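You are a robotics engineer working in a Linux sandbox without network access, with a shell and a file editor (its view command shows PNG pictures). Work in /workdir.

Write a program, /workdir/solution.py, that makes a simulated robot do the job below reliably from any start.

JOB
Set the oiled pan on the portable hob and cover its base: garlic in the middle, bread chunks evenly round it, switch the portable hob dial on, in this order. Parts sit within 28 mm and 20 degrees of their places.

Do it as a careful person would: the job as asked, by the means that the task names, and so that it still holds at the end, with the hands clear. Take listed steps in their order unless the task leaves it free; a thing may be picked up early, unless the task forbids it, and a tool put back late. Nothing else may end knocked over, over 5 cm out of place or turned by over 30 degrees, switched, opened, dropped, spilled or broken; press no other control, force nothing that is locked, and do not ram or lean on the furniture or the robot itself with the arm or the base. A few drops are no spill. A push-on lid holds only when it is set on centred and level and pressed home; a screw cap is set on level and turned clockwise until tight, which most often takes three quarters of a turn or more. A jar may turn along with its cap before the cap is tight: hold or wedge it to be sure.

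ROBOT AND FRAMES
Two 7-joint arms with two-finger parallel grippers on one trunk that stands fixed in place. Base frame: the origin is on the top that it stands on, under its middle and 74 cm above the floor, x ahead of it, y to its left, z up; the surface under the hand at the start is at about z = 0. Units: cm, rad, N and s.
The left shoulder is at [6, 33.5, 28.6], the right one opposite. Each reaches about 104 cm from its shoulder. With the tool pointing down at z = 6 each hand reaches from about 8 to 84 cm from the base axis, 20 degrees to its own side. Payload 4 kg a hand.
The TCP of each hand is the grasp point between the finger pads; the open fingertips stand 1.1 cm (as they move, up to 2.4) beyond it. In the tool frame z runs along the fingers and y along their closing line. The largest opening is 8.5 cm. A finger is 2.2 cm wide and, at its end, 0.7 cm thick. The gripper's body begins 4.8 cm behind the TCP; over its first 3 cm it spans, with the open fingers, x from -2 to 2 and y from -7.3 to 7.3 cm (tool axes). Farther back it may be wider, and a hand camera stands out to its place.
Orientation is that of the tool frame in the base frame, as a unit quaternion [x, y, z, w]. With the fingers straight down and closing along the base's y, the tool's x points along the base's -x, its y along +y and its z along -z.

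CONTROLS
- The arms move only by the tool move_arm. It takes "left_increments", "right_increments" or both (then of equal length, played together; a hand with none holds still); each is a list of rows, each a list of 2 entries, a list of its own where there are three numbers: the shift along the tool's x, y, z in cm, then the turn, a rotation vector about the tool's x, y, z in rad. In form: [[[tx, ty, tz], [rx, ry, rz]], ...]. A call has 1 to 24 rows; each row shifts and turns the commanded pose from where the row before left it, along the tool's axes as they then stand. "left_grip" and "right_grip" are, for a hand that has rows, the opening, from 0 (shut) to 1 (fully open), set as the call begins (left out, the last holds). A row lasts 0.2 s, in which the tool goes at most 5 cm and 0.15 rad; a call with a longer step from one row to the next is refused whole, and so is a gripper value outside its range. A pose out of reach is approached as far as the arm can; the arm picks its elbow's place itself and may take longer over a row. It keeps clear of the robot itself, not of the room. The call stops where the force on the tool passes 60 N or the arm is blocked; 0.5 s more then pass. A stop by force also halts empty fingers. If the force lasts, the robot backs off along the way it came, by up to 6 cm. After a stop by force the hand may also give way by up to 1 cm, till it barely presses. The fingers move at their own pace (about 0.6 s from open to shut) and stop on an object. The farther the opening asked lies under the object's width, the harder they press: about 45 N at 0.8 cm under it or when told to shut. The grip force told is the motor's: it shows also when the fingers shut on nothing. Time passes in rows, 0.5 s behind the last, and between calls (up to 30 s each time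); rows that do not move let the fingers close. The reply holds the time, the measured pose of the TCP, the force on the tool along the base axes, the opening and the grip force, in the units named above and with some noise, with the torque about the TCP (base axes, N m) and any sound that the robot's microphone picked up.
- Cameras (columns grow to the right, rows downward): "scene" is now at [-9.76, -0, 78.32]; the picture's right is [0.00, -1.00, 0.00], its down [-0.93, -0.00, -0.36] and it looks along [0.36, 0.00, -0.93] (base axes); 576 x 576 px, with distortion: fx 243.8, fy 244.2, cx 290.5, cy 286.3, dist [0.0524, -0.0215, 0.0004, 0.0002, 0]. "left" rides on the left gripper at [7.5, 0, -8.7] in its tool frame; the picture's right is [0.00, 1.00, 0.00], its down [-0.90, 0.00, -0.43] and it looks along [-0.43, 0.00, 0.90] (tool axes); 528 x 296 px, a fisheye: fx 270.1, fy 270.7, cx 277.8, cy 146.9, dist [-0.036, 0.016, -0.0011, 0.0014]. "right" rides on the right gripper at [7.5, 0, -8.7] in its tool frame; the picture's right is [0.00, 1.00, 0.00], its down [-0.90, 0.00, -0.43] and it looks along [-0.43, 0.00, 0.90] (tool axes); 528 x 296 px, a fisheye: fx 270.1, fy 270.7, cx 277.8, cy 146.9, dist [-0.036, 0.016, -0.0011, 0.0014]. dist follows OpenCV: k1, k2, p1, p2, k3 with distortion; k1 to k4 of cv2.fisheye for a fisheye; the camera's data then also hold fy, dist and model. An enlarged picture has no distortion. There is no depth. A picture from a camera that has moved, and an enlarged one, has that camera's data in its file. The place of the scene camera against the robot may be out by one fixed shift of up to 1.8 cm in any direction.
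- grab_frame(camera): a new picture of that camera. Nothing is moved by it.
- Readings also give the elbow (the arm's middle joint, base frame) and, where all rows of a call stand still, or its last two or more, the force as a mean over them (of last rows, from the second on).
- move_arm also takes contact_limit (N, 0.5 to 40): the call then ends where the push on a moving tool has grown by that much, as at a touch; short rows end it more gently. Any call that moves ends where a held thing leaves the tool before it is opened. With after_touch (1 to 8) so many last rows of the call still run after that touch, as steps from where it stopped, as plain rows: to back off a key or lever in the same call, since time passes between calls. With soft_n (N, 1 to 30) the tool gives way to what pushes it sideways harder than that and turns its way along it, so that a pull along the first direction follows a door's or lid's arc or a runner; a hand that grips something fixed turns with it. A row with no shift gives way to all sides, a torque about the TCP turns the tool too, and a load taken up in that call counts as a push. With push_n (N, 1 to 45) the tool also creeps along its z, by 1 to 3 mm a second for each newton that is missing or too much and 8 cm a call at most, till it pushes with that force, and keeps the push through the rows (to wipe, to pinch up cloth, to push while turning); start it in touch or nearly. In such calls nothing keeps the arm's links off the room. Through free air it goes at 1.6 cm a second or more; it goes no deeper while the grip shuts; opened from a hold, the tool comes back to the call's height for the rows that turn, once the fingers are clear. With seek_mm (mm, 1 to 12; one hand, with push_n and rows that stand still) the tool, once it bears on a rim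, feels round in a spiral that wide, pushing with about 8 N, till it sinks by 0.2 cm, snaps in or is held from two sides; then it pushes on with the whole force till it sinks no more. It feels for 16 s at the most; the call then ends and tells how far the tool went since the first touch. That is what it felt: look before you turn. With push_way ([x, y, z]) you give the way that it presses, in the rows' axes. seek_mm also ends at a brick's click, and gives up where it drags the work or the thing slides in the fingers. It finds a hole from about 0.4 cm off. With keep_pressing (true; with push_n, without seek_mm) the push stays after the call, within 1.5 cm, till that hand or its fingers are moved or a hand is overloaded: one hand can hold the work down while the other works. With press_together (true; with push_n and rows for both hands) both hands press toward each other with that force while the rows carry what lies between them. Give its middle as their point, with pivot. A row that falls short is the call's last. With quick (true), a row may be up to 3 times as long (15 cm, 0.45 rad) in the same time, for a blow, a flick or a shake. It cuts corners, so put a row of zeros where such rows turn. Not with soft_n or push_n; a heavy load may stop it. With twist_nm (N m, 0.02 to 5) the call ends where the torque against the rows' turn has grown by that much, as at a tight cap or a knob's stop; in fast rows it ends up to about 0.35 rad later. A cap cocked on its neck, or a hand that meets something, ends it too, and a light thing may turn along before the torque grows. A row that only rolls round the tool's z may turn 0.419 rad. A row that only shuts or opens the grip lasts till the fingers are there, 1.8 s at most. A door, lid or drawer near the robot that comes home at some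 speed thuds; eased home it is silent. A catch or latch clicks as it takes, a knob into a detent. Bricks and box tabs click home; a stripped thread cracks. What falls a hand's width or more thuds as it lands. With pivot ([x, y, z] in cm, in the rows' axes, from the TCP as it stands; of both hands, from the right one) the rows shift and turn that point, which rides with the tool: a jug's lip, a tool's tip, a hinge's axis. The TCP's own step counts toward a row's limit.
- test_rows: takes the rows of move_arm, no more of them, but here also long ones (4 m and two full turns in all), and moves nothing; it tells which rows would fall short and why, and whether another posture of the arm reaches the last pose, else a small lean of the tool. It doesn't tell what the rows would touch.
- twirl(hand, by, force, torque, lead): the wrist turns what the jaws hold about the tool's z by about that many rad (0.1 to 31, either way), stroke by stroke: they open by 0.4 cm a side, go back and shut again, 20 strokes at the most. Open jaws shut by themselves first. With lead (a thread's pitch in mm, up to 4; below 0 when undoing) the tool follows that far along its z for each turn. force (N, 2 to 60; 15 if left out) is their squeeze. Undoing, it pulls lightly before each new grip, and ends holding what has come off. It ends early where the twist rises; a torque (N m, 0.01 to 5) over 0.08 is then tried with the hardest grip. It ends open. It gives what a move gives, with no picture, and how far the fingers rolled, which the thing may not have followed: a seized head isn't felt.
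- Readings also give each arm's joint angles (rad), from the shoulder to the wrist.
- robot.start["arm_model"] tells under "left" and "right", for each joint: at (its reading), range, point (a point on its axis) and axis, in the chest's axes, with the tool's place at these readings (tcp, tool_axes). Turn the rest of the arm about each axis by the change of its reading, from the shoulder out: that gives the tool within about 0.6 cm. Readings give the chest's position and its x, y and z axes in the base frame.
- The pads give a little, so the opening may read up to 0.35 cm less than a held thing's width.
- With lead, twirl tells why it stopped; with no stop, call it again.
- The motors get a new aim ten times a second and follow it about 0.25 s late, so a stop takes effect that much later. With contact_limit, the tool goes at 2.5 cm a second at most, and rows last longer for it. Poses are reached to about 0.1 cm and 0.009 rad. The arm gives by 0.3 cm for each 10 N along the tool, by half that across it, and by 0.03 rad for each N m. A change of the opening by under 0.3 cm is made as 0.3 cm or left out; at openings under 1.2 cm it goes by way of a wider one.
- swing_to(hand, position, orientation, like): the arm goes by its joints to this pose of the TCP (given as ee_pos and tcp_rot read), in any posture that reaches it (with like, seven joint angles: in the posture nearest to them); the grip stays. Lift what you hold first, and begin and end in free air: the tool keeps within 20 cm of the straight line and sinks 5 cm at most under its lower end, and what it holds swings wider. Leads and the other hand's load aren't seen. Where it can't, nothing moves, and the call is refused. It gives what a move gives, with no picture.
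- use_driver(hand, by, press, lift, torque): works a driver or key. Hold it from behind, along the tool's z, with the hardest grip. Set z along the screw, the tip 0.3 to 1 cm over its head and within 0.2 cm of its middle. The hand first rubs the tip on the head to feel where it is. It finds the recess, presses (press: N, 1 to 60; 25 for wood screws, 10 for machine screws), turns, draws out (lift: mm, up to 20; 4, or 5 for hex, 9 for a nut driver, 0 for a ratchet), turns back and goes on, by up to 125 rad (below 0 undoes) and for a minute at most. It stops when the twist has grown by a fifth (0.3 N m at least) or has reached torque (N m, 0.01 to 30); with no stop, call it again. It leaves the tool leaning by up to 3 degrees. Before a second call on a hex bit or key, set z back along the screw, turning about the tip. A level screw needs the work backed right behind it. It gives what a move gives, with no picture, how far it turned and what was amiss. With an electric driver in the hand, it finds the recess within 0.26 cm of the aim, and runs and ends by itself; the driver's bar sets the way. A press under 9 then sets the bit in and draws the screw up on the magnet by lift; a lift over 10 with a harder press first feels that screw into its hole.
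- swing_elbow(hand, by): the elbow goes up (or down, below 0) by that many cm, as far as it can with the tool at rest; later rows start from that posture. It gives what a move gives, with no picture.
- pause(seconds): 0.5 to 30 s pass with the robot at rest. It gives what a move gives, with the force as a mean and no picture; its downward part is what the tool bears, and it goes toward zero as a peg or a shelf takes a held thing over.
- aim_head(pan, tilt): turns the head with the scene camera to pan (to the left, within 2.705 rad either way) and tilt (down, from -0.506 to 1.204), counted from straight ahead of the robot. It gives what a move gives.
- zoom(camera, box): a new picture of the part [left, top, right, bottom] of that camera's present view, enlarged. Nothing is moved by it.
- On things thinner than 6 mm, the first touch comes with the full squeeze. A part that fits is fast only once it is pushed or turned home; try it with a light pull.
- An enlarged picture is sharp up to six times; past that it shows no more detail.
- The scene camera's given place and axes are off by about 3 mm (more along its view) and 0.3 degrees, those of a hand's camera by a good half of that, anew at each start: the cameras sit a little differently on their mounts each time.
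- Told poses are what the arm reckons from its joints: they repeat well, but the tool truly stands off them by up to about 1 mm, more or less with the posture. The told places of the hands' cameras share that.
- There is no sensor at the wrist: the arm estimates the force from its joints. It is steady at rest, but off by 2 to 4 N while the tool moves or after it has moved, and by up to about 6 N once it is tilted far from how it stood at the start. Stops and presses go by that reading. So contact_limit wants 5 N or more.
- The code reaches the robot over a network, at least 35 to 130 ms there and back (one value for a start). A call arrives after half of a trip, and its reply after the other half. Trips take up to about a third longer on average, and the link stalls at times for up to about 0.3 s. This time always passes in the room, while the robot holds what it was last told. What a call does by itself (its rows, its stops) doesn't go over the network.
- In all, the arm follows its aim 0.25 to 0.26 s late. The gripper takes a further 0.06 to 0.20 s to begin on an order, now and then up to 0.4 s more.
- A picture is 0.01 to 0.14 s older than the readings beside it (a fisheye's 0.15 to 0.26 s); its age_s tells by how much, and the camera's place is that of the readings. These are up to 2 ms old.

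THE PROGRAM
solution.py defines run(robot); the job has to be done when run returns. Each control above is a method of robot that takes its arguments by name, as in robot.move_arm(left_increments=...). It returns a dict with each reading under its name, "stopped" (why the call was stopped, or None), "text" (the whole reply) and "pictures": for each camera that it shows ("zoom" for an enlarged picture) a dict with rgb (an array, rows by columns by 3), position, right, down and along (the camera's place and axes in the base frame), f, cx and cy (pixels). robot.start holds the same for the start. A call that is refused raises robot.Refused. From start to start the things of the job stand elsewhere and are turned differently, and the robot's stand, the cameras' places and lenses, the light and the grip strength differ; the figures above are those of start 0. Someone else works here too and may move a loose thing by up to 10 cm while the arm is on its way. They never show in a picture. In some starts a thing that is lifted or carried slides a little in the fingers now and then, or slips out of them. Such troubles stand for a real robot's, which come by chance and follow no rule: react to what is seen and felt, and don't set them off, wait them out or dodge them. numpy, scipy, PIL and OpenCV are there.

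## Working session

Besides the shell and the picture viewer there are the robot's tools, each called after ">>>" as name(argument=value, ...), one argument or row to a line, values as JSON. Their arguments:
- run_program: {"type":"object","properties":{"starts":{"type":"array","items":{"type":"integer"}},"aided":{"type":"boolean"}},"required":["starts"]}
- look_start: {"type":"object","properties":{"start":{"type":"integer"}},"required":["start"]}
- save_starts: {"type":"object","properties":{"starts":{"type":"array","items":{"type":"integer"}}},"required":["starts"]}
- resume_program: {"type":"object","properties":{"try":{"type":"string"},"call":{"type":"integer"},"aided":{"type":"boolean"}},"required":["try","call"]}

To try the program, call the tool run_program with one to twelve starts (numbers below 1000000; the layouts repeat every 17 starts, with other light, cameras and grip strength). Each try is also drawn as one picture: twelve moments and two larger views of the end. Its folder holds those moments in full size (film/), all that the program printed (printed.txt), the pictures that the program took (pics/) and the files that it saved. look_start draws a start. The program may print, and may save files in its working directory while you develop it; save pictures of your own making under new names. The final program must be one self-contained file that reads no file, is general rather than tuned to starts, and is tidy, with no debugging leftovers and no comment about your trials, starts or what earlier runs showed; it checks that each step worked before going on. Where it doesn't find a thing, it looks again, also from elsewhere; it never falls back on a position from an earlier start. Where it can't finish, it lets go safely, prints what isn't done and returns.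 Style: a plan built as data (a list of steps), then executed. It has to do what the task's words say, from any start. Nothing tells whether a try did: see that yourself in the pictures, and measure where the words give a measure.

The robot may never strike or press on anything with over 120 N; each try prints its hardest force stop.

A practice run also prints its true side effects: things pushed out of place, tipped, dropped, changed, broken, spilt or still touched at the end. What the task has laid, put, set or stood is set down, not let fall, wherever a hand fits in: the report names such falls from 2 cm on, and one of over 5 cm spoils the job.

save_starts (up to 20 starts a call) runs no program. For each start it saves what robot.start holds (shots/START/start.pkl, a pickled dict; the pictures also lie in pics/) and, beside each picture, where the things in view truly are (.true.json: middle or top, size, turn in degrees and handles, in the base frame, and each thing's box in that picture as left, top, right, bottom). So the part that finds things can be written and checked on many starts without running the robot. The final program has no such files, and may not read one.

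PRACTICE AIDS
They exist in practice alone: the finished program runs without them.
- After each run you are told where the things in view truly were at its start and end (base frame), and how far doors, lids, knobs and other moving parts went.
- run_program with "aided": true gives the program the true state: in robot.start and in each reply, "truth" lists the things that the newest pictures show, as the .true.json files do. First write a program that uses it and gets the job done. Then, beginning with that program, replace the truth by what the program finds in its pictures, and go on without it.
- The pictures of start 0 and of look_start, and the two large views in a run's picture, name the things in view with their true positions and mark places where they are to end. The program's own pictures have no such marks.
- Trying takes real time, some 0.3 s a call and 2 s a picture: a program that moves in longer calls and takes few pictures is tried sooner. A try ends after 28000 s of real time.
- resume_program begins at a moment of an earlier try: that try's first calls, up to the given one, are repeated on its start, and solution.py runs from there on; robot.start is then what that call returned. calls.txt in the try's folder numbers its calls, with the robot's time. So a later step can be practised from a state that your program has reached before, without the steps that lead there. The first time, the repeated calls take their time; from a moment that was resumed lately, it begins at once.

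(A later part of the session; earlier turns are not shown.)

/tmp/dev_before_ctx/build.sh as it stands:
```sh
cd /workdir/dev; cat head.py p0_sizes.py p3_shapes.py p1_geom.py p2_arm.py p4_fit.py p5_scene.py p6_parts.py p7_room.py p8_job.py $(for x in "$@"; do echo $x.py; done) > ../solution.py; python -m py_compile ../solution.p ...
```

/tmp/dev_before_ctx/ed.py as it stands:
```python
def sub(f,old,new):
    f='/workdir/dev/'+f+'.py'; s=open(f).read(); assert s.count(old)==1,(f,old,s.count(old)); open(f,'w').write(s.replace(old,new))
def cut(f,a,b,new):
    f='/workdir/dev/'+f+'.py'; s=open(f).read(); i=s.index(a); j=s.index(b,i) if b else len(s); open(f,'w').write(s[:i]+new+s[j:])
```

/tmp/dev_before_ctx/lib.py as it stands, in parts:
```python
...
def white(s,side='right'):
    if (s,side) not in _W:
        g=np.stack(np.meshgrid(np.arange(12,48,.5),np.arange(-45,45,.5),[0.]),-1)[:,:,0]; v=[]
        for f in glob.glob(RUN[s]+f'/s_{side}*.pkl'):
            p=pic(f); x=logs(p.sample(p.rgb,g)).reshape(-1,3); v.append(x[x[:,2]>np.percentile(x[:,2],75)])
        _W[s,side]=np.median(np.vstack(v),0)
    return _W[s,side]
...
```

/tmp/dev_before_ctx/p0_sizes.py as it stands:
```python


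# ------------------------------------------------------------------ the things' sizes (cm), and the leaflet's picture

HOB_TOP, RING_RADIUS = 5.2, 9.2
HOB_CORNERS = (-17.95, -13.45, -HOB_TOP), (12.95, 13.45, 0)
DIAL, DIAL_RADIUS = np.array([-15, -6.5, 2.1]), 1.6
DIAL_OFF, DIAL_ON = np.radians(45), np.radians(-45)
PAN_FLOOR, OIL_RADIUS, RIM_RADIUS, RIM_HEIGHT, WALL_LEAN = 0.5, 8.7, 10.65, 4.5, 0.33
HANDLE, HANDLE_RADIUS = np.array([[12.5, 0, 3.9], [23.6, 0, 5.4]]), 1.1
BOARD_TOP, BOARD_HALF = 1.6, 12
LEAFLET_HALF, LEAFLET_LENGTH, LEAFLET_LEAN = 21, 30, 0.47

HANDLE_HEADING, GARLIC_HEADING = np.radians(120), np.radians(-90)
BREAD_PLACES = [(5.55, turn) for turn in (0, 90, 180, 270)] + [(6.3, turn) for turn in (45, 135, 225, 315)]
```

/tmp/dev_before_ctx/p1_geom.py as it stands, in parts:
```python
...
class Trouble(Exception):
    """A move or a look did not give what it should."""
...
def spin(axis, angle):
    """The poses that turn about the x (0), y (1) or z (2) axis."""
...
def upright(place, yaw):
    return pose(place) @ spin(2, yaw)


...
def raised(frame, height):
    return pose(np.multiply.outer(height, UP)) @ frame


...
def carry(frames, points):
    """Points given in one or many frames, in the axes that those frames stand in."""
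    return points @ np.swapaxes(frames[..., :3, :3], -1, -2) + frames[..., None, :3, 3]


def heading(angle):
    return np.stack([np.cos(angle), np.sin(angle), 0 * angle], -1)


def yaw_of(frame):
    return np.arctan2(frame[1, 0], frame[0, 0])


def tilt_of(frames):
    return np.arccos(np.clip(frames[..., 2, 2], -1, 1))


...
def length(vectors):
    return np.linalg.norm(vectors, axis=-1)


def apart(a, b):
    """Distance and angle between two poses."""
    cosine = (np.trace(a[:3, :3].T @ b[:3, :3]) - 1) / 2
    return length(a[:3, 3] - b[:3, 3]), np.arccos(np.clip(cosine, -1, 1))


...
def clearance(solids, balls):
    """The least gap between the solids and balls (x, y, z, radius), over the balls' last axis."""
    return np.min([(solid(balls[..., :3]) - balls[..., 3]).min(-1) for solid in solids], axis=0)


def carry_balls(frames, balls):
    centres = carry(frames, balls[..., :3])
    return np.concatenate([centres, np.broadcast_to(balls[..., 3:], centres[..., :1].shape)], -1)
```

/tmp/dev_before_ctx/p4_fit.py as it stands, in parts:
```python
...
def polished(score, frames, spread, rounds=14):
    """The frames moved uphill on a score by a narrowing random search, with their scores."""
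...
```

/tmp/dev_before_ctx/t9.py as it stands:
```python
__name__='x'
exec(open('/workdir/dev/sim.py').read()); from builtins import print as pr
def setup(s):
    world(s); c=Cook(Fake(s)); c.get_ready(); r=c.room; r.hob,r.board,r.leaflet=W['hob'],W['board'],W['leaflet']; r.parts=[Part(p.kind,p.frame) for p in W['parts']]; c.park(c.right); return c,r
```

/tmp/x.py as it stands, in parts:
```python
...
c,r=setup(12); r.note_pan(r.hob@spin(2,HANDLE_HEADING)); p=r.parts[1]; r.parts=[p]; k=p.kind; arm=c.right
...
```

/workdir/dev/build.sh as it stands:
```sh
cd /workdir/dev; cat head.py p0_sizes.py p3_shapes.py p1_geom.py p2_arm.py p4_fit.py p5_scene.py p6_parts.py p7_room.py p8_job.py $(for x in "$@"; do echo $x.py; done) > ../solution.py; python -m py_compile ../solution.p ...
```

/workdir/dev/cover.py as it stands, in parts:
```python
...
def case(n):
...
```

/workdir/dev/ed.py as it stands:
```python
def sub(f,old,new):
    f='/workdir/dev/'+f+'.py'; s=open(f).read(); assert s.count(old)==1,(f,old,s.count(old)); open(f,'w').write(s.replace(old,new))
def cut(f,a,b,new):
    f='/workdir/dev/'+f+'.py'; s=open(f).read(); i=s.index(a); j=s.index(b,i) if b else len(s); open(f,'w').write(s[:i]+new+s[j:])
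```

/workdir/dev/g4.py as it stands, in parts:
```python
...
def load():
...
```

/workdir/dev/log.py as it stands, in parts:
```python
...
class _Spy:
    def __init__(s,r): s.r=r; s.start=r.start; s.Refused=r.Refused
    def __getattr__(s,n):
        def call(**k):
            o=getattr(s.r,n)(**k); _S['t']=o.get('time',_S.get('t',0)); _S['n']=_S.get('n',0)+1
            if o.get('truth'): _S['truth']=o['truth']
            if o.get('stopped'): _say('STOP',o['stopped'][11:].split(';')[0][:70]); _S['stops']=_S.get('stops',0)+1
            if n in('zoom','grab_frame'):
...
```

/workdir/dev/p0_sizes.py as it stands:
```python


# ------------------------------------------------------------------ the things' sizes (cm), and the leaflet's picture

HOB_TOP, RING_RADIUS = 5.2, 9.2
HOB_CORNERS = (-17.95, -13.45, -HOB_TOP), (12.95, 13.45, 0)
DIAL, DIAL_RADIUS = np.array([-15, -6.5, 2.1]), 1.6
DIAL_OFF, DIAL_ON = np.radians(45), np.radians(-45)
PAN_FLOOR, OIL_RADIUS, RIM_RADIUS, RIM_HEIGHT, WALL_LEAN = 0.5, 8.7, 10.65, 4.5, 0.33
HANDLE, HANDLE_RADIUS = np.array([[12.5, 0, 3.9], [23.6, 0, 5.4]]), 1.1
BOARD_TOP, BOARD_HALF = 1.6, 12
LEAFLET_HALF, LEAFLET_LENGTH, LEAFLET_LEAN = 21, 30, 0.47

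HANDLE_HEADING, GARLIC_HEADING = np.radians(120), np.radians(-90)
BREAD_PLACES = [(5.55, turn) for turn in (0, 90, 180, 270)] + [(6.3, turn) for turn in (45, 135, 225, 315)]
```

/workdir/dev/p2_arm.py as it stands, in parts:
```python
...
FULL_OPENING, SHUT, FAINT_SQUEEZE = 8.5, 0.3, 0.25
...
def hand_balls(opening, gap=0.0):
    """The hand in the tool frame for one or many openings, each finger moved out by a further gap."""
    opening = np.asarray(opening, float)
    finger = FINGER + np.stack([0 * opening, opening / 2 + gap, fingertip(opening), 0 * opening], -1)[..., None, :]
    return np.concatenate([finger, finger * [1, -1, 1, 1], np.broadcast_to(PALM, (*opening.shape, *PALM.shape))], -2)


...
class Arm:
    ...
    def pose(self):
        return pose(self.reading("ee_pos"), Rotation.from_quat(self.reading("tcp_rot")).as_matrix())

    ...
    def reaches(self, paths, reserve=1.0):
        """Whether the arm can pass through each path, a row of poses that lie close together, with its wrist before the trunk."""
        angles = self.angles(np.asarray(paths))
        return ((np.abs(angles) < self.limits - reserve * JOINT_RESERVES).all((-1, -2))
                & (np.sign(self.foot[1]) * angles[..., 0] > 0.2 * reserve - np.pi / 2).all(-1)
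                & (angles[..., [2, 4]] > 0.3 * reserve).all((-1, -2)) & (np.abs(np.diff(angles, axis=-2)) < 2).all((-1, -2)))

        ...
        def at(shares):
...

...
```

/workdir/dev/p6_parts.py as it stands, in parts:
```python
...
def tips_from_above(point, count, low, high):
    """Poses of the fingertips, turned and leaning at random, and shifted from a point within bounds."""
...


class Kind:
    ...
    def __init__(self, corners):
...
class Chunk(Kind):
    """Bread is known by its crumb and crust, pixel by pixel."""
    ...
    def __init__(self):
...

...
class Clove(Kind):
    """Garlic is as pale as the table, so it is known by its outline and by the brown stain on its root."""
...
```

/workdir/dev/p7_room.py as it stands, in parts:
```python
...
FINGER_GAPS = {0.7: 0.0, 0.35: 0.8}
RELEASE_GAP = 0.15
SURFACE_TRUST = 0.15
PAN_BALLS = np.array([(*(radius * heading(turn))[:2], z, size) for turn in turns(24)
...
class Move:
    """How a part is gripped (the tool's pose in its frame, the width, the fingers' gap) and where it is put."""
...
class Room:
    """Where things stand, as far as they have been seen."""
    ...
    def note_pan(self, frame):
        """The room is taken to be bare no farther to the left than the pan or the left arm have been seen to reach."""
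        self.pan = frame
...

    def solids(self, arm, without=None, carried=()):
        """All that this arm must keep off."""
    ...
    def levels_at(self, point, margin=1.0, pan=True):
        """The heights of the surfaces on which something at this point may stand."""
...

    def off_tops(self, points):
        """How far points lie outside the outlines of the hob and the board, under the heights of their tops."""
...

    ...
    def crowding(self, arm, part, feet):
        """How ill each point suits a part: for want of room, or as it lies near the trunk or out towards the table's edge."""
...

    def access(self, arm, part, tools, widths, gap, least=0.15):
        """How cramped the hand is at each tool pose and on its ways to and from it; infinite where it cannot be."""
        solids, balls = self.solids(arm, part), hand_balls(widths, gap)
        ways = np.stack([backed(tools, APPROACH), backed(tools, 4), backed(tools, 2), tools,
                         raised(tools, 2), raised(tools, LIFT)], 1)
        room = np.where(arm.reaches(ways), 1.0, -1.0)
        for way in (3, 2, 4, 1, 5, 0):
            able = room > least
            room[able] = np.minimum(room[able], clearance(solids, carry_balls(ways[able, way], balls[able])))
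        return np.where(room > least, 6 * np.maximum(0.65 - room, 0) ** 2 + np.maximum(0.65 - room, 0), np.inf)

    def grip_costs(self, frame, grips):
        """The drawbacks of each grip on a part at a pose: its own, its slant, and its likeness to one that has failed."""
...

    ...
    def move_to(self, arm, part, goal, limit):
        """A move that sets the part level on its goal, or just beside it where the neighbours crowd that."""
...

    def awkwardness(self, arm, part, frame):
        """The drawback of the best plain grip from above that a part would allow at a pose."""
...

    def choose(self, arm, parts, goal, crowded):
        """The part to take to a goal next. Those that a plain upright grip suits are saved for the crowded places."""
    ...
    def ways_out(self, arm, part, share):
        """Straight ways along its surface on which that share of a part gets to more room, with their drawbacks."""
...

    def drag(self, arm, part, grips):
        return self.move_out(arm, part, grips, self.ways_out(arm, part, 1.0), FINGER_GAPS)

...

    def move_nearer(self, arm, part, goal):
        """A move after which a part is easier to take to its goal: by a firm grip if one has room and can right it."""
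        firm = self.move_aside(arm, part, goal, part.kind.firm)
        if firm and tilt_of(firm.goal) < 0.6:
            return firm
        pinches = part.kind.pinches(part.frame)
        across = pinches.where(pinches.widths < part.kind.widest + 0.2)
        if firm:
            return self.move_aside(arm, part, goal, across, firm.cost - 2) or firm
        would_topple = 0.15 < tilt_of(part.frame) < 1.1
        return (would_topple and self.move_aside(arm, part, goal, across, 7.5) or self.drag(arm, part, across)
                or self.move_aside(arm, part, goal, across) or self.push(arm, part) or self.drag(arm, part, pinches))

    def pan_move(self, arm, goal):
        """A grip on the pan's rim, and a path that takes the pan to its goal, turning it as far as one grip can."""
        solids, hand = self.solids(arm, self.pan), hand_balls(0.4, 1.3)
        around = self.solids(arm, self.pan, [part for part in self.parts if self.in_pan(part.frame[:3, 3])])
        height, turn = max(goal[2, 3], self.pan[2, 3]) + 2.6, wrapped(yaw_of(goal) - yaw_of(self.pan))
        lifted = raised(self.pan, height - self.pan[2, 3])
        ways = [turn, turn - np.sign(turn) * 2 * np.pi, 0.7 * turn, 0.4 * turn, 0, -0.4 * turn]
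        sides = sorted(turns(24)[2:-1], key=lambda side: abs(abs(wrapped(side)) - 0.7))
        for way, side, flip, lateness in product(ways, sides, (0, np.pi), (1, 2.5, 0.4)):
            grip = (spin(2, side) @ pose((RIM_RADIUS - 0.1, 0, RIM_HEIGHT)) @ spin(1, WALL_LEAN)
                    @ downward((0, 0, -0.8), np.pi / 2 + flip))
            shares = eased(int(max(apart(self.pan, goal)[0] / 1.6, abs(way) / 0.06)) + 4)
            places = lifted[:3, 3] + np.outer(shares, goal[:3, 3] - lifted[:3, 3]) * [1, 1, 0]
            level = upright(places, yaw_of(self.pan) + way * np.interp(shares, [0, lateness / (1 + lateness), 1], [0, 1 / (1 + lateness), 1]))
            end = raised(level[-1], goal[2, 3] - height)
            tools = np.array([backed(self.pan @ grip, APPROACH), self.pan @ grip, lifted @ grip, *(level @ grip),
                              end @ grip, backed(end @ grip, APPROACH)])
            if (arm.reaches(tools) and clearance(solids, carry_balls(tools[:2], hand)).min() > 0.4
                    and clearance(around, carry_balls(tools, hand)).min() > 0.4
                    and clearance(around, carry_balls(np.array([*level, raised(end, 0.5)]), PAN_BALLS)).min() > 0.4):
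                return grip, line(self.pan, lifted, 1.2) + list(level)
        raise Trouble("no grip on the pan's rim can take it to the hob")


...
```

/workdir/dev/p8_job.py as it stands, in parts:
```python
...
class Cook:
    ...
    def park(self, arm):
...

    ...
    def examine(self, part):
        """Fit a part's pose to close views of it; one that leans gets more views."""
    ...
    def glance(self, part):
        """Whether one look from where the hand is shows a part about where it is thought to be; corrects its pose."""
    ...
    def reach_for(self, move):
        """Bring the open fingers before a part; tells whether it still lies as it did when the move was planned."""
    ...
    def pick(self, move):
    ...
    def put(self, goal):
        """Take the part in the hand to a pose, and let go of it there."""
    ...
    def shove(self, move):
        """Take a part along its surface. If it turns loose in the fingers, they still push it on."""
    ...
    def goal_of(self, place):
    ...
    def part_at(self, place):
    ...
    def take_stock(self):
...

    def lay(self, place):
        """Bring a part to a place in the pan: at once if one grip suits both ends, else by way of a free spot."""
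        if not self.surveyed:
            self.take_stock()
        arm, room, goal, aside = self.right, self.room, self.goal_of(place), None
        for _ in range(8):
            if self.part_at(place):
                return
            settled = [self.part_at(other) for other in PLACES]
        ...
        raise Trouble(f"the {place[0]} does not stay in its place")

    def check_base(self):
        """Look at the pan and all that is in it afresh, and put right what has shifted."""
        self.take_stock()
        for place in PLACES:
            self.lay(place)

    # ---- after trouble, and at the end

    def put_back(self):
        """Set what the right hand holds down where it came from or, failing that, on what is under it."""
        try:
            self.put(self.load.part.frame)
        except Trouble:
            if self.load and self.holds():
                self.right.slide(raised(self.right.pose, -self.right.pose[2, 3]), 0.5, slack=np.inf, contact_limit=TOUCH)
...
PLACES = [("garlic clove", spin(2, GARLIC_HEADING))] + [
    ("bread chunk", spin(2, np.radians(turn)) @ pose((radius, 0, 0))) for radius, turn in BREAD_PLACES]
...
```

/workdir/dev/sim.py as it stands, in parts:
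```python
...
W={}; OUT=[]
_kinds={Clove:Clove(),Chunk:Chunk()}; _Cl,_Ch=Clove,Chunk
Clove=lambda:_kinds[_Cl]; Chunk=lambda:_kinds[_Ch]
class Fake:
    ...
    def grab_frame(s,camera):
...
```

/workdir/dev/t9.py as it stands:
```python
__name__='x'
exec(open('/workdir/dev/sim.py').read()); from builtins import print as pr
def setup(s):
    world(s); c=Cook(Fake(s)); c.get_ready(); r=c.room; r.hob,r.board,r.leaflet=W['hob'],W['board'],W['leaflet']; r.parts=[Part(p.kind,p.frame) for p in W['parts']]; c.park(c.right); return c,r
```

```bash
cd /workdir && export OMP_NUM_THREADS=1; cat > dev/c39.py <<'E'
__name__='x'
src_=open('/workdir/dev/cover.py').read().split('for n in (range(int')[0]; exec(src_)
mo=Room.move_out
def dbg(r,arm,part,grips,ways,gaps):
    m=mo(r,arm,part,grips,ways,gaps)
    if 0 in gaps:
        w=ways[0][0]; T=w[:,None]@part.frame@grips.poses
        if len(grips.poses):
            g=clearance(r.solids(arm,part),carry_balls(T,hand_balls(SHUT))); i=g.min(0).argmax()
            pr(w[-1,:2,3].round(),len(grips.poses),'cost',grips.costs[i].round(1),'gaps',g[::5,i].round(2),'access',r.access(arm,part,T[0],grips.widths,0)[i].round(1),'slant',np.degrees(np.pi-tilt_of(T[0,i])).round(),'yaw',np.degrees(yaw_of(T[0,i])).round())
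        else: pr(w[-1,:2,3].round(),'none')
    return m
Room.move_out=dbg
pu=Room.push
def push(r,arm,part):
    o=r.off_tops(part.frame[None,:3,3]); pr(fr(part.frame),'channel',sum(v[0] for v in o.values()).round(2),'board yaw',np.degrees(yaw_of(r.board)).round(),'hob',r.hob[:2,3]); pu(r,arm,part); sys.exit()
Room.push=push; case(int(sys.argv[1]))
E
for n in 105 108; do python dev/c39.py $n x c; echo; done > /tmp/a.txt 2>&1 & cd /workdir; for n in 117 123; do python dev/c39.py $n x c; echo; done > /tmp/b.txt 2>&1; wait; cat /tmp/a.txt /tmp/b.txt | sed 's/np.float64//g'
```

```text
[41.21, -5.78, 1.04] y-174 t62 channel 2.0 board yaw -94.0 hob [39.   8.6]

[34.39, -10.98, 1.14] y29 t74 channel 3.25 board yaw -90.0 hob [34.   3.6]

[37.24, -6.78, 0.83] y3 t165 channel 5.63 board yaw -87.0 hob [39.   8.6]
[-22.   0.] 7 cost 4.2 gaps [0.04 0.05 0.05 0.05 0.6 ] access inf slant 31.0 yaw -32.0
[-17.  -1.] 7 cost 1.9 gaps [-0.08  0.18  0.44  0.7 ] access inf slant 37.0 yaw 121.0
[-5. -2.] 6 cost 2.8 gaps [-0.19  0.16] access inf slant 35.0 yaw -70.0

[31.59, -11.53, 1.04] y-28 t61 channel 3.25 board yaw -90.0 hob [34.   3.6]
```

```bash
cd /workdir && export OMP_NUM_THREADS=1; cat > dev/c40.py <<'E'
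__name__='x'
src_=open('/workdir/dev/cover.py').read().split('for n in (range(int')[0]; exec(src_)
def mn(r,arm,part,goal):
    core=np.pad(carry(raised(part.frame,.3),.5*part.kind.corners),[(0,0),(0,1)]); foot=part.frame[:3,3]*[1,1,0]; S=r.solids(arm,part)
    pr(fr(part.frame),'here',(.3*r.crowding(arm,part,foot[None])[0]).round(1),r.awkwardness(arm,part,part.frame),[p.frame[:2,3].round().tolist() for p in r.parts if abs(p.frame[1,3]-foot[1])<4])
    for yaw in (0,np.pi):
        sh=np.outer(np.arange(0,29,2),heading(yaw)); pr(' gaps',clearance(S,carry_balls(pose(sh),core)).round(1)); pr(' cost',(.3*r.crowding(arm,part,foot+sh)+.1*length(sh)).round().astype(int),[int(r.levels_at(foot+s,2)==[0]) for s in sh])
    sys.exit()
Room.move_nearer=mn; case(int(sys.argv[1]))
E
for n in 105 108; do python dev/c40.py $n x c; done
```

```text
[41.21, -5.78, 1.04] y-174 t62 here 35.6 8 [[41.0, -6.0], [38.0, -7.0], [26.0, -7.0]]
 gaps [ 0.5  0.5  0.5  0.5  0.5  0.5 -0.4 -2.2 -3.8 -3.8 -2.3 -0.5  0.9  0.9
  0.9]
 cost [ 36  37  36  35  34  34  98 213 221 220 215  91  48  56  68] [0, 0, 0, 0, 0, 0, 0, 1, 1, 1, 1, 1, 1, 1, 1]
 gaps [ 0.5  0.   0.1  0.1 -0.  -0.1 -0.2 -0.3 -0.   0.5  0.5  0.9  0.9  0.9
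  0.9]
 cost [ 36  41  50  63  77  90 101 110  38  26  20  11   8   9  11] [0, 0, 0, 0, 0, 0, 0, 0, 0, 0, 0, 1, 1, 1, 1]
[34.39, -10.98, 1.14] y29 t74 here 26.8 8 [[34.0, -11.0], [27.0, -12.0]]
 gaps [ 0.6  0.6  0.6  0.6  0.6  0.6  0.6 -0.9 -2.7 -4.1 -3.5 -1.7  0.1  1.
  1. ]
 cost [ 27  27  27  27  25  25  30 151 220 225 222 196  44  49  58] [0, 0, 0, 0, 0, 0, 0, 0, 1, 1, 1, 1, 1, 1, 1]
 gaps [ 0.6  0.6  0.4 -0.9 -0.7  0.4  0.6  0.6  0.6  0.6  1.   1.   1.   1.
  1. ]
 cost [ 27  28  29 123 115  30  28  26  22  16  12  10  11  13  19] [0, 0, 0, 0, 0, 0, 0, 0, 0, 0, 1, 1, 1, 1, 1]
```

```bash
cd /workdir && cat > /tmp/e.py <<'E'
exec(open('/workdir/dev/ed.py').read())
cut('p7_room','    def drag(self','    def move_nearer','''    def passes(self, arm, part, tools, width, least):
        """Whether the hand has room all along a way, and to leave it at its end."""
        gaps = clearance(self.solids(arm, part), carry_balls(tools, hand_balls(width)))
        return arm.reaches(tools) and gaps.min() > least and self.access(arm, part, tools[-1:], [width], RELEASE_GAP, least)[0] < np.inf

    def drag(self, arm, part, grips):
        """A move that draws a hemmed-in part along its surface into the open."""
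        picks, holds = part.frame @ grips.poses, []
        for gap, dearer in FINGER_GAPS.items():
            costs = self.grip_costs(part.frame, grips) + dearer + self.access(arm, part, picks, grips.widths, gap)
            holds += [(i, gap, costs[i]) for i in np.argsort(costs)[:40] if costs[i] < np.inf]
        pairs = product(holds, self.ways_out(arm, part, 1.0) if holds else [])
        for (i, gap, cost), (way, _) in sorted(pairs, key=lambda pair: pair[0][2] + pair[1][1]):
            if self.passes(arm, part, way @ picks[i], grips.widths[i], LEAST_ROOM):
                return Move(part, grips.poses[i], grips.widths[i], gap, way[-1] @ part.frame, cost, lifted=False)
        return None

    def push(self, arm, part):
        """A move that pushes a part into the open with the fingers shut. It can turn on the way, so only its core must pass."""
        solids, seeds = self.solids(arm, part), tips_from_above(part.frame[:3, 3], 3000, (-1.3, -1.3, -1), (1.3, 1.3, 1.3))
        for way, _ in self.ways_out(arm, part, 0.5):
            def merits(tips):
                pushes = part.kind.pushes(part.frame, tips, way[1, :3, 3])
                tools = pose(np.linspace(0, way[-1, :3, 3], 4))[:, None] @ part.frame @ pushes.poses
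                gaps = clearance(solids, carry_balls(tools, hand_balls(SHUT))).min(0)
                return -self.grip_costs(part.frame, pushes) - 8 * np.maximum(0.5 - gaps, 0) - 30 * np.maximum(0.2 - gaps, 0)

            tips, scores = polished(merits, seeds[np.argsort(-merits(seeds))[:10]], [0.2, 0.2, 0.2, 0.1, 0.1, 0.15])
            pushes = part.kind.pushes(part.frame, tips[np.argsort(-scores)], way[1, :3, 3])
            for grip, cost in zip(pushes.poses, pushes.costs):
                tools = way @ part.frame @ grip
                if cost < 6 and self.access(arm, part, tools[:1], [SHUT], 0, 0)[0] < np.inf and self.passes(arm, part, tools, SHUT, 0):
                    return Move(part, grip, SHUT, 0, way[-1] @ part.frame, cost, lifted=False)
        return None

''')
sub('p7_room','gap, least=0.15):','gap, least=LEAST_ROOM):')
sub('p7_room','RELEASE_GAP = 0.15\n','RELEASE_GAP, LEAST_ROOM = 0.15, 0.15\n')
cut('p8_job','    def lay(self','    # ---- after trouble','''    def part_for(self, place):
        """The part to move next for a place: one that lies in its way, or else a spare one of its kind."""
        goal, settled = self.goal_of(place), [self.part_at(other) for other in PLACES]
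        spare = [part for part in self.room.parts if part not in settled]
        choice = ([part for part in spare if length((part.frame - goal)[:2, 3]) < 4]
                  or [part for part in spare if part.kind.name == place[0]])
        if not choice:
            raise Trouble(f"no {place[0]} is to be seen")
        return self.room.choose(self.right, choice, goal, sum(map(bool, settled)) > len(PLACES) / 2)

    def move_of_neighbour(self, part, goal):
        """A move that takes a chunk away from beside a part that the fingers cannot get at."""
        for other in sorted(self.room.parts, key=lambda other: apart(other.frame, part.frame)[0]):
            if other is not part and other.kind.name == Chunk.name and apart(other.frame, part.frame)[0] < 16:
                self.examine(other)
                if move := self.room.move_nearer(self.right, other, goal):
                    return move
        raise Trouble(f"the fingers cannot get at a {part.kind.name}")

    def lay(self, place):
        """Bring a part to a place in the pan: at once if one grip suits both ends, else by way of a free spot."""
        if not self.surveyed:
            self.take_stock()
        arm, room, goal, aside = self.right, self.room, self.goal_of(place), None
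        for _ in range(8):
            if self.part_at(place):
                return
            part = self.part_for(place)
            if part is not aside:
                self.examine(part)
            if self.part_at(place):
                return
            direct = part.kind.name == place[0] and room.move_to(arm, part, goal, 8.0 if part is aside else 5.0)
            move = direct or room.move_nearer(arm, part, goal) or self.move_of_neighbour(part, goal)
            if self.reach_for(move):
                self.pick(move)
                if move.lifted:
                    self.put(move.goal)
                else:
                    self.shove(move)
                room.failed_grips.pop()
                if not direct or not self.glance(part):
                    self.examine(move.part)
                    aside = move.part
        raise Trouble(f"the {place[0]} does not stay in its place")

    def check_base(self):
        """Look at the pan and all that is in it afresh, and put right what has shifted or has had to make room."""
        self.take_stock()
        for place in 2 * PLACES:
            self.lay(place)

''')
sub('sim','Clove=lambda:_kinds[_Cl]; Chunk=lambda:_kinds[_Ch]','Clove=lambda:_kinds[_Cl]; Chunk=lambda:_kinds[_Ch]; Chunk.name=_Ch.name; Clove.name=_Cl.name')
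E
python /tmp/e.py && sh dev/build.sh log; export OMP_NUM_THREADS=1; (timeout 560 python dev/cover.py l 105,108,114 c > /tmp/a.txt 2>&1 ) & timeout 560 python dev/cover.py l 117,123,102 c > /tmp/b.txt 2>&1; wait; cat /tmp/a.txt /tmp/b.txt | cut -c1-320; grep -n "call 15[0-9]\|call 128" runs/034_start24/log.txt | cut -c1-60; sed -n 128,140p runs/034_start24/calls.txt | cut -c1-120
```

```text
1772 ../solution.py
FAIL 105 s4 k0 hob[39.0, 9.0] g [41.3, -5.8, 1.0] t62 403s | ASIDE([38 -7] t0>0 c6.4 w3.7 s15,15) | ASIDE([ 39 -17] t0>0 c1.6 w3.7 s0,0) | ASIDE([ 40 -17] t0>0 c1.3 w4.2 s0,0) | ASIDE([ 40 -16] t0>0 c1.3 w4.2 s0,0) | ASIDE([ 39 -16] t0>0 c1.3 w4.2 s0,0) | ASIDE([ 39 -16] t0>0 c1.3 w4.2 s0,0) | ASIDE([ 39 -16] t0>0 c1.3
ok 117 s2 k0 hob[39.0, 9.0] g [37.2, -6.7, 0.8] t165 61s | PUSH[-22.  -0.]([37 -7] t165>165 c4.4 w0.3 s24,24) | ASIDE([15 -7] t165>104 c15.5 w2.2 s38,38) | ASIDE([ 42 -23] t131>64 c11.7 w1.8 s22,45) | ASIDE([ 43 -22] t54>32 c5.9 w2.1 s12,13) | 1.5
ok 123 s0 k0 hob[34.0, 4.0] g [31.6, -11.5, 1.0] t61 121s | ASIDE([ 27 -12] t45>0 c4.3 w3.6 s8,40) | ASIDE([ 30 -23] t0>0 c1.8 w4.2 s15,15) | PUSH[-19.  -0.]([ 32 -12] t61>61 c1.9 w0.3 s13,13) | ASIDE([ 13 -12] t55>48 c9.2 w2.3 s9,16) | ASIDE([ 32 -30] t54>32 c6.1 w2.1 s11,15) | 3.0/w2.3/s15,15
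ok 102 s7 k0 hob[39.0, 9.0] g [46.3, -5.9, 0.9] t143 70s | PUSH[ 4. -2.]([46 -6] t143>143 c5.3 w0.3 s1,0) | DRAG[ 0. -5.]([50 -7] t164>164 c5.9 w2.8 s23,23) | ASIDE([ 50 -12] t164>104 c17.0 w2.3 s35,43) | ASIDE([ 31 -18] t127>56 c10.8 w1.7 s24,47) | ASIDE([ 30 -18] t51>32 c5.9 w2.1 s10,15) | 3.0/w2.3/s15,15
17:[262] pick cost 1.3 w2.26 gap 0.7 slant 0 2.58>2.56/0.0 2
22:[298] survey (22s) shift [0.26 0.12 0.05] hob [38.89, 8.5
128 261.5 s move_arm
129 266.9 s move_arm
130 268.0 s swing_elbow
131 268.1 s zoom
132 268.1 s zoom
133 269.3 s move_arm
134 270.9 s move_arm
135 272.4 s move_arm
136 274.1 s move_arm
137 277.9 s move_arm
138 278.0 s grab_frame
139 280.5 s move_arm
140 280.6 s grab_frame
```

```bash
cd /workdir && pgrep -af "python" | head; cat > /tmp/e.py <<'E'
exec(open('/workdir/dev/ed.py').read())
cut('p8_job','    def move_of_neighbour','    def lay(self','''    def move_of_neighbour(self, part, goal):
        """A move that takes a chunk away from beside a part that the fingers cannot get at."""
        def distance(frame):
            return apart(frame, part.frame)[0]

        chunks = [other for other in self.room.parts if other is not part and other.kind.name == Chunk.name]
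        for other in sorted(chunks, key=lambda other: distance(other.frame))[:3]:
            self.examine(other)
            move = self.room.move_nearer(self.right, other, goal)
            if move and distance(move.goal) > distance(other.frame) + 3:
                return move
        raise Trouble(f"the fingers cannot get at a {part.kind.name}")

''')
E
python /tmp/e.py && sh dev/build.sh log; export OMP_NUM_THREADS=1; (timeout 500 python dev/cover.py l 108,114 c > /tmp/a.txt 2>&1 ) & timeout 500 python dev/cover.py l 2,39,3,6 > /tmp/b.txt 2>&1; wait; cat /tmp/a.txt /tmp/b.txt | cut -c1-320
```

```text
1776 ../solution.py
FAIL 108 s0 k0 hob[34.0, 4.0] g [34.4, -11.0, 1.1] t74 113s | ASIDE([ 27 -12] t45>8 c3.7 w4.4 s9,29) | !the fingers cannot get at a garlic clove | !the fingers cannot get at a garlic clove
ok 114 s2 k0 hob[39.0, 9.0] g [27.0, -6.5, 0.8] t0 55s | PUSH[-7. -3.]([27 -6] t0>0 c3.6 w0.3 s9,9) | ASIDE([20 -9] t0>0 c4.4 w2.8 s11,11) | 1.5
ok 2 s14 k8 hob[39.0, 4.0] b [35.7, -3.5, 7.3] t110 41s | ASIDE([34 -1] t0>0 c5.0 w3.8 s21,21) | ASIDE([36 -4] t110>32 c8.1 w3.0 s36,44) | 3.5/w3.7/s15,15
ok 39 s16 k0 hob[39.0, 9.0] g [44.2, 2.8, 6.4] t179 78s | DRAG[-4.  3.]([44  3] t179>179 c3.2 w3.2 s13,13) | ASIDE([41  6] t179>104 c15.6 w2.3 s30,46) | ASIDE([ 35 -21] t120>56 c10.9 w1.7 s33,48) | 1.5
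ok 3 s13 k0 hob[34.0, 9.0] g [6.1, -4.4, 1.1] t74 23s | DRAG[ 7. -3.]([ 6 -5] t74>74 c5.3 w2.0 s18,18) | ASIDE([14 -8] t74>56 c8.1 w1.8 s9,19) | 1.5
ok 6 s7 k0 hob[39.0, 9.0] g [47.4, 8.3, 7.3] t68 29s | DRAG[-6. -0.]([47  8] t68>68 c2.4 w2.2 s10,11) | ASIDE([41  8] t73>24 c5.6 w2.0 s23,27) | 3.0/w2.3/s15,15
```

```bash
cd /workdir && cat > /tmp/e.py <<'E'
exec(open('/workdir/dev/ed.py').read())
sub('log',"    def __init__(s,r): s.r=r; s.start=r.start; s.Refused=r.Refused\n","""    def __init__(s,r):
        s.r=r; s.start=dict(r.start); s.Refused=r.Refused
        if s.start.get('time',0)>1:
            s.start.update(r.pause(seconds=.5)); s.start['pictures']={a:r.grab_frame(camera=a)['pictures'][a] for a in('left','right')}
            if 'arm_model' not in s.start: s.start['arm_model']=_pk.load(open('/workdir/shots/7/start.pkl','rb'))['arm_model']
""")
E
python /tmp/e.py && sh dev/build.sh log
```

```text
1780 ../solution.py
```

>>> resume_program(
  try="034_start24",
  call=133,
  aided=true,
)

```text
start 24: the program ran to its end; ended at 437 s after 103 calls; force stops 0; side effects: none; picture: runs/035_start24/film.png
truly, at the start (base frame, cm): oiled pan middle [36.1, 42.5, 3.3], turned -120.0 degrees; garlic clove middle [46.5, -7.2, 2.5], turned 12.0 degrees; bread chunk middle [22.0, -34.4, 1.5], turned -118.0 degrees; bread chunk middle [33.6, -29.6, 3.1], turned 4.0 degrees; bread chunk middle [32.0, -37.4, 1.5], turned -154.0 degrees; bread chunk middle [19.6, -6.8, 1.5], turned -172.0 degrees; bread chunk middle [18.8, -26.3, 1.5], turned -64.0 degrees; bread chunk middle [42.6, -36.2, 1.5], turned -168.0 degrees; bread chunk middle [43.5, -18.9, 3.1], turned 94.0 degrees; bread chunk middle [47.4, -26.6, 3.1], turned 108.0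 degrees; portable hob dial middle [23.8, 1.9, 6.3], turned to 0.0 degrees (shut 0.0, open 90.0); leaflet middle [62.4, -21.6, 13.3], turned -90.0 degrees; bread board middle [35.7, -19.5, 0.8], turned -87.0 degrees
truly, at the end (base frame, cm): oiled pan middle [36.0, 14.2, 8.5], turned -151.0 degrees; garlic clove middle [39.6, -5.9, 1.0], turned -171.0 degrees; bread chunk middle [22.0, -34.4, 1.5], turned -118.0 degrees; bread chunk middle [33.6, -29.6, 3.1], turned 4.0 degrees; bread chunk middle [32.0, -37.4, 1.5], turned -154.0 degrees; bread chunk middle [19.6, -6.8, 1.5], turned -172.0 degrees; bread chunk middle [18.8, -26.3, 1.5], turned -64.0 degrees; bread chunk middle [42.6, -36.2, 1.5], turned -168.0 degrees; bread chunk middle [43.5, -18.9, 3.1], turned 94.0 degrees; bread chunk middle [47.4, -26.6, 3.1], turned 108.0 degrees; portable hob dial middle [23.8, 1.9, 6.3], turned to 0.0 degrees (shut 0.0, open 90.0); bread board middle [35.7, -19.5, 0.8], turned -87.0 degrees
truly, parts that move: portable hob dial turns from 0 (shut) to 90 (open) degrees: 0 at the start, 0 to 0 on the way, 0 at the end
find the hob: the hob is not to be seen
find the hob: the hob is not to be seen
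find the hob: the hob is not to be seen
find the hob: the hob is not to be seen
find the hob: the hob is not to be seen
find the hob: the hob is not to be seen
find the hob: the hob is not to be seen
find the hob: the hob is not to be seen
find the hob: the hob is not to be seen
Not done:
```

```bash
cd /workdir && cat > dev/resume.py <<'E'


# ---- development: go on from a moment at which the pan is on the hob (dev/resume.txt names a logged picture of that try)
def _known(c):
    d=_pk.load(open(open('/workdir/dev/resume.txt').read().strip(),'rb')); c.room.hob=d['hob']; c.right.lens_shift=d['shift']; c.white[c.right]=d['white']; c.room.note_pan(d['pan']); c.room.left_edge=max(c.room.left_edge,60)
PLAN[1]=('known',_known)
_last=int(open('/workdir/dev/resume_last.txt').read())
PLAN=PLAN[:_last]
E
echo /workdir/runs/034_start24/p040.pkl > dev/resume.txt; echo 5 > dev/resume_last.txt; sh dev/build.sh log resume
```

```text
1788 ../solution.py
```

>>> resume_program(
  try="034_start24",
  call=133,
  aided=true,
)

```text
start 24: the program ran to its end; ended at 1764 s after 541 calls; force stops 0; side effects: none; picture: runs/036_start24/film.png
truly, at the start (base frame, cm): oiled pan middle [36.1, 42.5, 3.3], turned -120.0 degrees; garlic clove middle [46.5, -7.2, 2.5], turned 12.0 degrees; bread chunk middle [22.0, -34.4, 1.5], turned -118.0 degrees; bread chunk middle [33.6, -29.6, 3.1], turned 4.0 degrees; bread chunk middle [32.0, -37.4, 1.5], turned -154.0 degrees; bread chunk middle [19.6, -6.8, 1.5], turned -172.0 degrees; bread chunk middle [18.8, -26.3, 1.5], turned -64.0 degrees; bread chunk middle [42.6, -36.2, 1.5], turned -168.0 degrees; bread chunk middle [43.5, -18.9, 3.1], turned 94.0 degrees; bread chunk middle [47.4, -26.6, 3.1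], turned 108.0 degrees; portable hob dial middle [23.8, 1.9, 6.3], turned to 0.0 degrees (shut 0.0, open 90.0); leaflet middle [62.4, -21.6, 13.3], turned -90.0 degrees; bread board middle [35.7, -19.5, 0.8], turned -87.0 degrees
truly, at the end (base frame, cm): oiled pan middle [36.0, 14.2, 8.5], turned -151.0 degrees; garlic clove middle [39.6, -5.9, 1.0], turned -171.0 degrees; bread chunk middle [22.0, -34.4, 1.5], turned -118.0 degrees; bread chunk middle [33.6, -29.6, 3.1], turned 4.0 degrees; bread chunk middle [32.0, -37.4, 1.5], turned -154.0 degrees; bread chunk middle [19.6, -6.8, 1.5], turned -172.0 degrees; bread chunk middle [18.8, -26.3, 1.5], turned -64.0 degrees; bread chunk middle [42.6, -36.2, 1.5], turned -168.0 degrees; bread chunk middle [43.5, -18.9, 3.1], turned 94.0 degrees; bread chunk middle [47.4, -26.6, 3.1], turned 108.0 degrees; portable hob dial middle [23.8, 1.9, 6.3], turned to 0.0 degrees (shut 0.0, open 90.0); bread board middle [35.7, -19.5, 0.8], turned -87.0 degrees; leaflet middle [62.4, -21.6, 13.3], turned -90.0 degrees
truly, parts that move: portable hob dial turns from 0 (shut) to 90 (open) degrees: 0 at the start, 0 to 0 on the way, 0 at the end
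   
lay a garlic clove in place 0: the fingers cannot get at a garlic clove
   
lay a garlic clove in place 0: the fingers cannot get at a garlic clove
   
lay a garlic clove in place 0: the fingers cannot get at a garlic clove
   
lay a garlic clove in place 0: the fingers cannot get at a garlic clove
   
lay a garlic clove in place 0: the fingers cannot get at a garlic clove
   
lay a garlic clove in place 0: the fingers cannot get at a garlic clove
   
lay a garlic clove in place 0: the fingers cannot get at a garlic clove
   
lay a garlic clove in place 0: the fingers cannot get at a garlic clove
   
lay a garlic clove in place 0: the fingers cannot get at a garlic clove
   
lay a garlic clove in place 0: the fingers cannot get at a garlic clove
Not done:
```

```bash
cd /workdir && head -12 runs/036_start24/log.txt | cut -c1-330; cat > dev/c41.py <<'E'
__name__='x'
exec(open('/workdir/dev/t9.py').read())
c,r=setup(7); W['pan']=r.hob@spin(2,HANDLE_HEADING); r.note_pan(W['pan']); r.left_edge=60; c.park(c.left)
r.hob=pose([38.89,8.53,5.2]); r.board=upright([35.85,-19.15,1.6],np.radians(4))
part=[p for p in r.parts if p.kind.name[0]=='g'][0]; arm=c.right
for roll in (85,-85):
    part.frame=upright([39.64,-5.85,1.06],np.radians(-172))@spin(0,np.radians(roll))
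    core=np.pad(carry(raised(part.frame,.3),.5*part.kind.corners),[(0,0),(0,1)]); foot=part.frame[:3,3]*[1,1,0]; S=r.solids(arm,part)
    pr(fr(part.frame),'here',(.3*r.crowding(arm,part,foot[None])[0]).round(1),r.awkwardness(arm,part,part.frame),[p.frame[:2,3].round().tolist() for p in r.parts if abs(p.frame[1,3]-foot[1])<4])
    for yaw in (0,np.pi):
        sh=np.outer(np.arange(0,29,2),heading(yaw)); pr(' gaps',clearance(S,carry_balls(pose(sh),core)).round(1).tolist()); pr(' cost',(.3*r.crowding(arm,part,foot+sh)+.1*length(sh)).round().astype(int).tolist(),[int(r.levels_at(foot+s,2)==[0]) for s in sh])
    pr([(w[-1,:2,3].round(),round(c_)) for w,c_ in r.ways_out(arm,part,.5)])
    break
E
OMP_NUM_THREADS=1 python dev/c41.py
```

```text
[368] survey (101s) shift [0.26 0.12 0.05] hob [38.89, 8.53, 5.2] y0 t0 board [35.85, -19.35, 1.6] y4 t0 leaflet [53.2, -20.25, 0.0] y0 t27 call 49
[368] !!     b[19.7, -6.8, 1.4]y179 | b[47.4, -26.6, 3.1]y101 | b[32.1, -37.3, 1.4]y-153 | b[22.2, -34.2, 1.4]y-122 | b[18.8, -26.1, 1.3]y-60 | b[43.4, -18.9, 3.0]y97 | b[33.5, -29.4, 2.9]y3 | b[42.5, -36.1, 1.4]y-170 | g[39.6, -6.2, 0.4]y180 t100
[421] measure_pan [39.05, 8.69, 5.2] y118 t0 TRUE [36.0, 14.2, 8.5] y-151.0 t0 
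[437] measure_pan [39.13, 8.77, 5.2] y118 t0 TRUE [36.0, 14.2, 8.5] y-151.0 t0 
[460] examine [39.56, -5.87, 1.04] y-170 t81 q0.81 p36 TRUE [39.6, -5.9, 1.0] y-171.0 t91 
[492] examine [43.47, -18.86, 3.13] y94 t0 q0.90 p38 TRUE [43.5, -18.9, 3.1] y94.0 t0 
[504] examine [19.71, -6.76, 1.47] y-173 t0 q0.91 p40 TRUE [19.6, -6.8, 1.5] y-172.0 t0 
[514] examine [47.34, -26.56, 3.13] y109 t0 q0.88 p42 TRUE [47.4, -26.6, 3.1] y108.0 t0 
[514] !! lay a garlic clove in place 0: the fingers cannot get at a garlic clove
[525] measure_pan [39.13, 8.69, 5.2] y118 t0 TRUE [36.0, 14.2, 8.5] y-151.0 t0 
[543] survey (28s) shift [0.26 0.12 0.05] hob [38.89, 8.53, 5.2] y0 t0 board [35.85, -19.15, 1.6] y4 t0 leaflet [53.2, -20.25, 0.0] y0 t27 call 114
[543] !!     b[43.5, -18.9, 3.1]y94 | b[18.8, -26.1, 1.3]y-60 | b[42.5, -36.1, 1.4]y-170 | b[32.1, -37.3, 1.4]y-153 | b[22.2, -34.2, 1.4]y-122 | b[19.7, -6.8, 1.5]y-173 | b[47.3, -26.6, 3.1]y109 | b[33.5, -29.4, 2.9]y3 | g[39.6, -6.0, 0.3]y-172 t84
[39.64, -5.85, 1.06] y-172 t85 here 35.9 8 [[40.0, -6.0], [20.0, -7.0]]
 gaps [0.5, 0.4, 0.3, 0.1, 0.1, 0.5, 0.5, -1.2, -2.9, -4.1, -3.3, -1.5, 0.2, 1.0, 1.0]
 cost [36, 43, 56, 66, 43, 33, 37, 173, 221, 225, 222, 177, 46, 50, 61] [0, 0, 0, 0, 0, 0, 0, 1, 1, 1, 1, 1, 1, 1, 1]
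 gaps [0.5, 0.5, 0.5, 0.5, 0.5, 0.5, 0.5, 0.5, 0.5, -0.3, -1.1, -0.5, 0.9, 1.0, 1.0]
 cost [36, 36, 36, 35, 35, 35, 34, 33, 33, 87, 162, 99, 12, 11, 15] [0, 0, 0, 0, 0, 0, 0, 0, 0, 0, 0, 1, 1, 1, 1]
[]
```

```bash
cd /workdir && cat > /tmp/e.py <<'E'
exec(open('/workdir/dev/ed.py').read())
cut('p8_job','    def move_of_neighbour','    def lay(self','''    def move_of_neighbour(self, part, goal):
        """A move that takes away a chunk which keeps the fingers from a part."""
        other = self.room.blocker(self.right, part, goal)
        if other:
            self.examine(other)
            if move := self.room.move_nearer(self.right, other, goal):
                return move
        raise Trouble(f"the fingers cannot get at a {part.kind.name}")

''')
sub('p7_room','    def pan_move(self','''    def blocker(self, arm, part, goal):
        """A chunk without which a part could be moved, found by thinking the nearest ones away in turn; or None."""
        chunks, room = [other for other in self.parts if other is not part and other.kind.name == Chunk.name], copy(self)
        for chunk in sorted(chunks, key=lambda chunk: apart(chunk.frame, part.frame)[0])[:4]:
            room.parts = [other for other in room.parts if other is not chunk]
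            if room.move_nearer(arm, part, goal):
                return chunk
        return None

    def pan_move(self''')
E
python /tmp/e.py && sh dev/build.sh log resume && cat >> dev/c41.py <<'E'
t=time.time(); g=c.goal_of(PLACES[0]); b=r.blocker(arm,part,g); pr(b and fr(b.frame),time.time()-t)
if b:
    r.parts.remove(b); m=r.move_nearer(arm,part,g); T=part.frame@m.grip; pr(m.cost,m.width,fr(m.goal),fr(T),clearance(r.solids(arm,part),carry_balls(T,hand_balls(SHUT))))
E
export OMP_NUM_THREADS=1; (timeout 560 python dev/cover.py l 108,105 c > /tmp/a.txt 2>&1 ) & timeout 500 python dev/c41.py | tail -2; wait; cut -c1-300 /tmp/a.txt
```

```text
1793 ../solution.py
[19.6, -6.8, 1.5] y-172 t0 41.32215166091919
1.6723632923363236 0.3 [17.69, -7.38, 1.06] y-172 t85 [43.19, -6.36, 4.15] y90 t174 0.2516578799961649
FAIL 108 s0 k0 hob[34.0, 4.0] g [34.4, -11.0, 1.1] t74 318s | !the fingers cannot get at a garlic clove | !the fingers cannot get at a garlic clove
FAIL 105 s4 k0 hob[39.0, 9.0] g [41.3, -5.8, 1.0] t62 210s | !the fingers cannot get at a garlic clove | !the fingers cannot get at a garlic clove
```

>>> resume_program(
  try="034_start24",
  call=133,
  aided=true,
)

```text
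start 24: the program ran to its end; ended at 1854 s after 652 calls; force stops 0; side effects: none; picture: runs/037_start24/film.png
truly, at the start (base frame, cm): oiled pan middle [36.1, 42.5, 3.3], turned -120.0 degrees; garlic clove middle [46.5, -7.2, 2.5], turned 12.0 degrees; bread chunk middle [22.0, -34.4, 1.5], turned -118.0 degrees; bread chunk middle [33.6, -29.6, 3.1], turned 4.0 degrees; bread chunk middle [32.0, -37.4, 1.5], turned -154.0 degrees; bread chunk middle [19.6, -6.8, 1.5], turned -172.0 degrees; bread chunk middle [18.8, -26.3, 1.5], turned -64.0 degrees; bread chunk middle [42.6, -36.2, 1.5], turned -168.0 degrees; bread chunk middle [43.5, -18.9, 3.1], turned 94.0 degrees; bread chunk middle [47.4, -26.6, 3.1], turned 108.0 degrees; portable hob dial middle [23.8, 1.9, 6.3], turned to 0.0 degrees (shut 0.0, open 90.0); leaflet middle [62.4, -21.6, 13.3], turned -90.0 degrees; bread board middle [35.7, -19.5, 0.8], turned -87.0 degrees
truly, at the end (base frame, cm): oiled pan middle [36.0, 14.2, 8.5], turned -151.0 degrees; garlic clove middle [18.2, -6.8, 0.8], turned -124.0 degrees; bread chunk middle [22.0, -34.4, 1.5], turned -118.0 degrees; bread chunk middle [33.6, -29.6, 3.1], turned 4.0 degrees; bread chunk middle [32.0, -37.4, 1.5], turned -154.0 degrees; bread chunk middle [31.6, -14.6, 2.9], turned -157.0 degrees; bread chunk middle [18.8, -26.3, 1.5], turned -64.0 degrees; bread chunk middle [42.6, -36.2, 1.5], turned -168.0 degrees; bread chunk middle [43.5, -18.9, 3.1], turned 94.0 degrees; bread chunk middle [47.4, -26.6, 3.1], turned 108.0 degrees; portable hob dial middle [23.8, 1.9, 6.3], turned to 0.0 degrees (shut 0.0, open 90.0); bread board middle [35.7, -19.5, 0.8], turned -87.0 degrees; leaflet middle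 [62.4, -21.6, 13.3], turned -90.0 degrees
truly, parts that move: portable hob dial turns from 0 (shut) to 90 (open) degrees: 0 at the start, 0 to 0 on the way, 0 at the end
   
lay a garlic clove in place 0: the bread chunk has slipped
   
lay a garlic clove in place 0: the bread chunk has slipped
   
lay a garlic clove in place 0: the fingers cannot get at a garlic clove
   
lay a garlic clove in place 0: a garlic clove is not where it was seen
   
lay a garlic clove in place 0: a garlic clove is not where it was seen
   
lay a garlic clove in place 0: a garlic clove is not where it was seen
   
lay a garlic clove in place 0: the garlic clove has slipped
lay a garlic clove in place 0: the right arm ended 18.2 cm and 0.01 rad short (None)
   
lay a garlic clove in place 0: a garlic clove is not where it was seen
   
lay a garlic clove in place 0: a garlic clove is not where it was seen
Not done:
```

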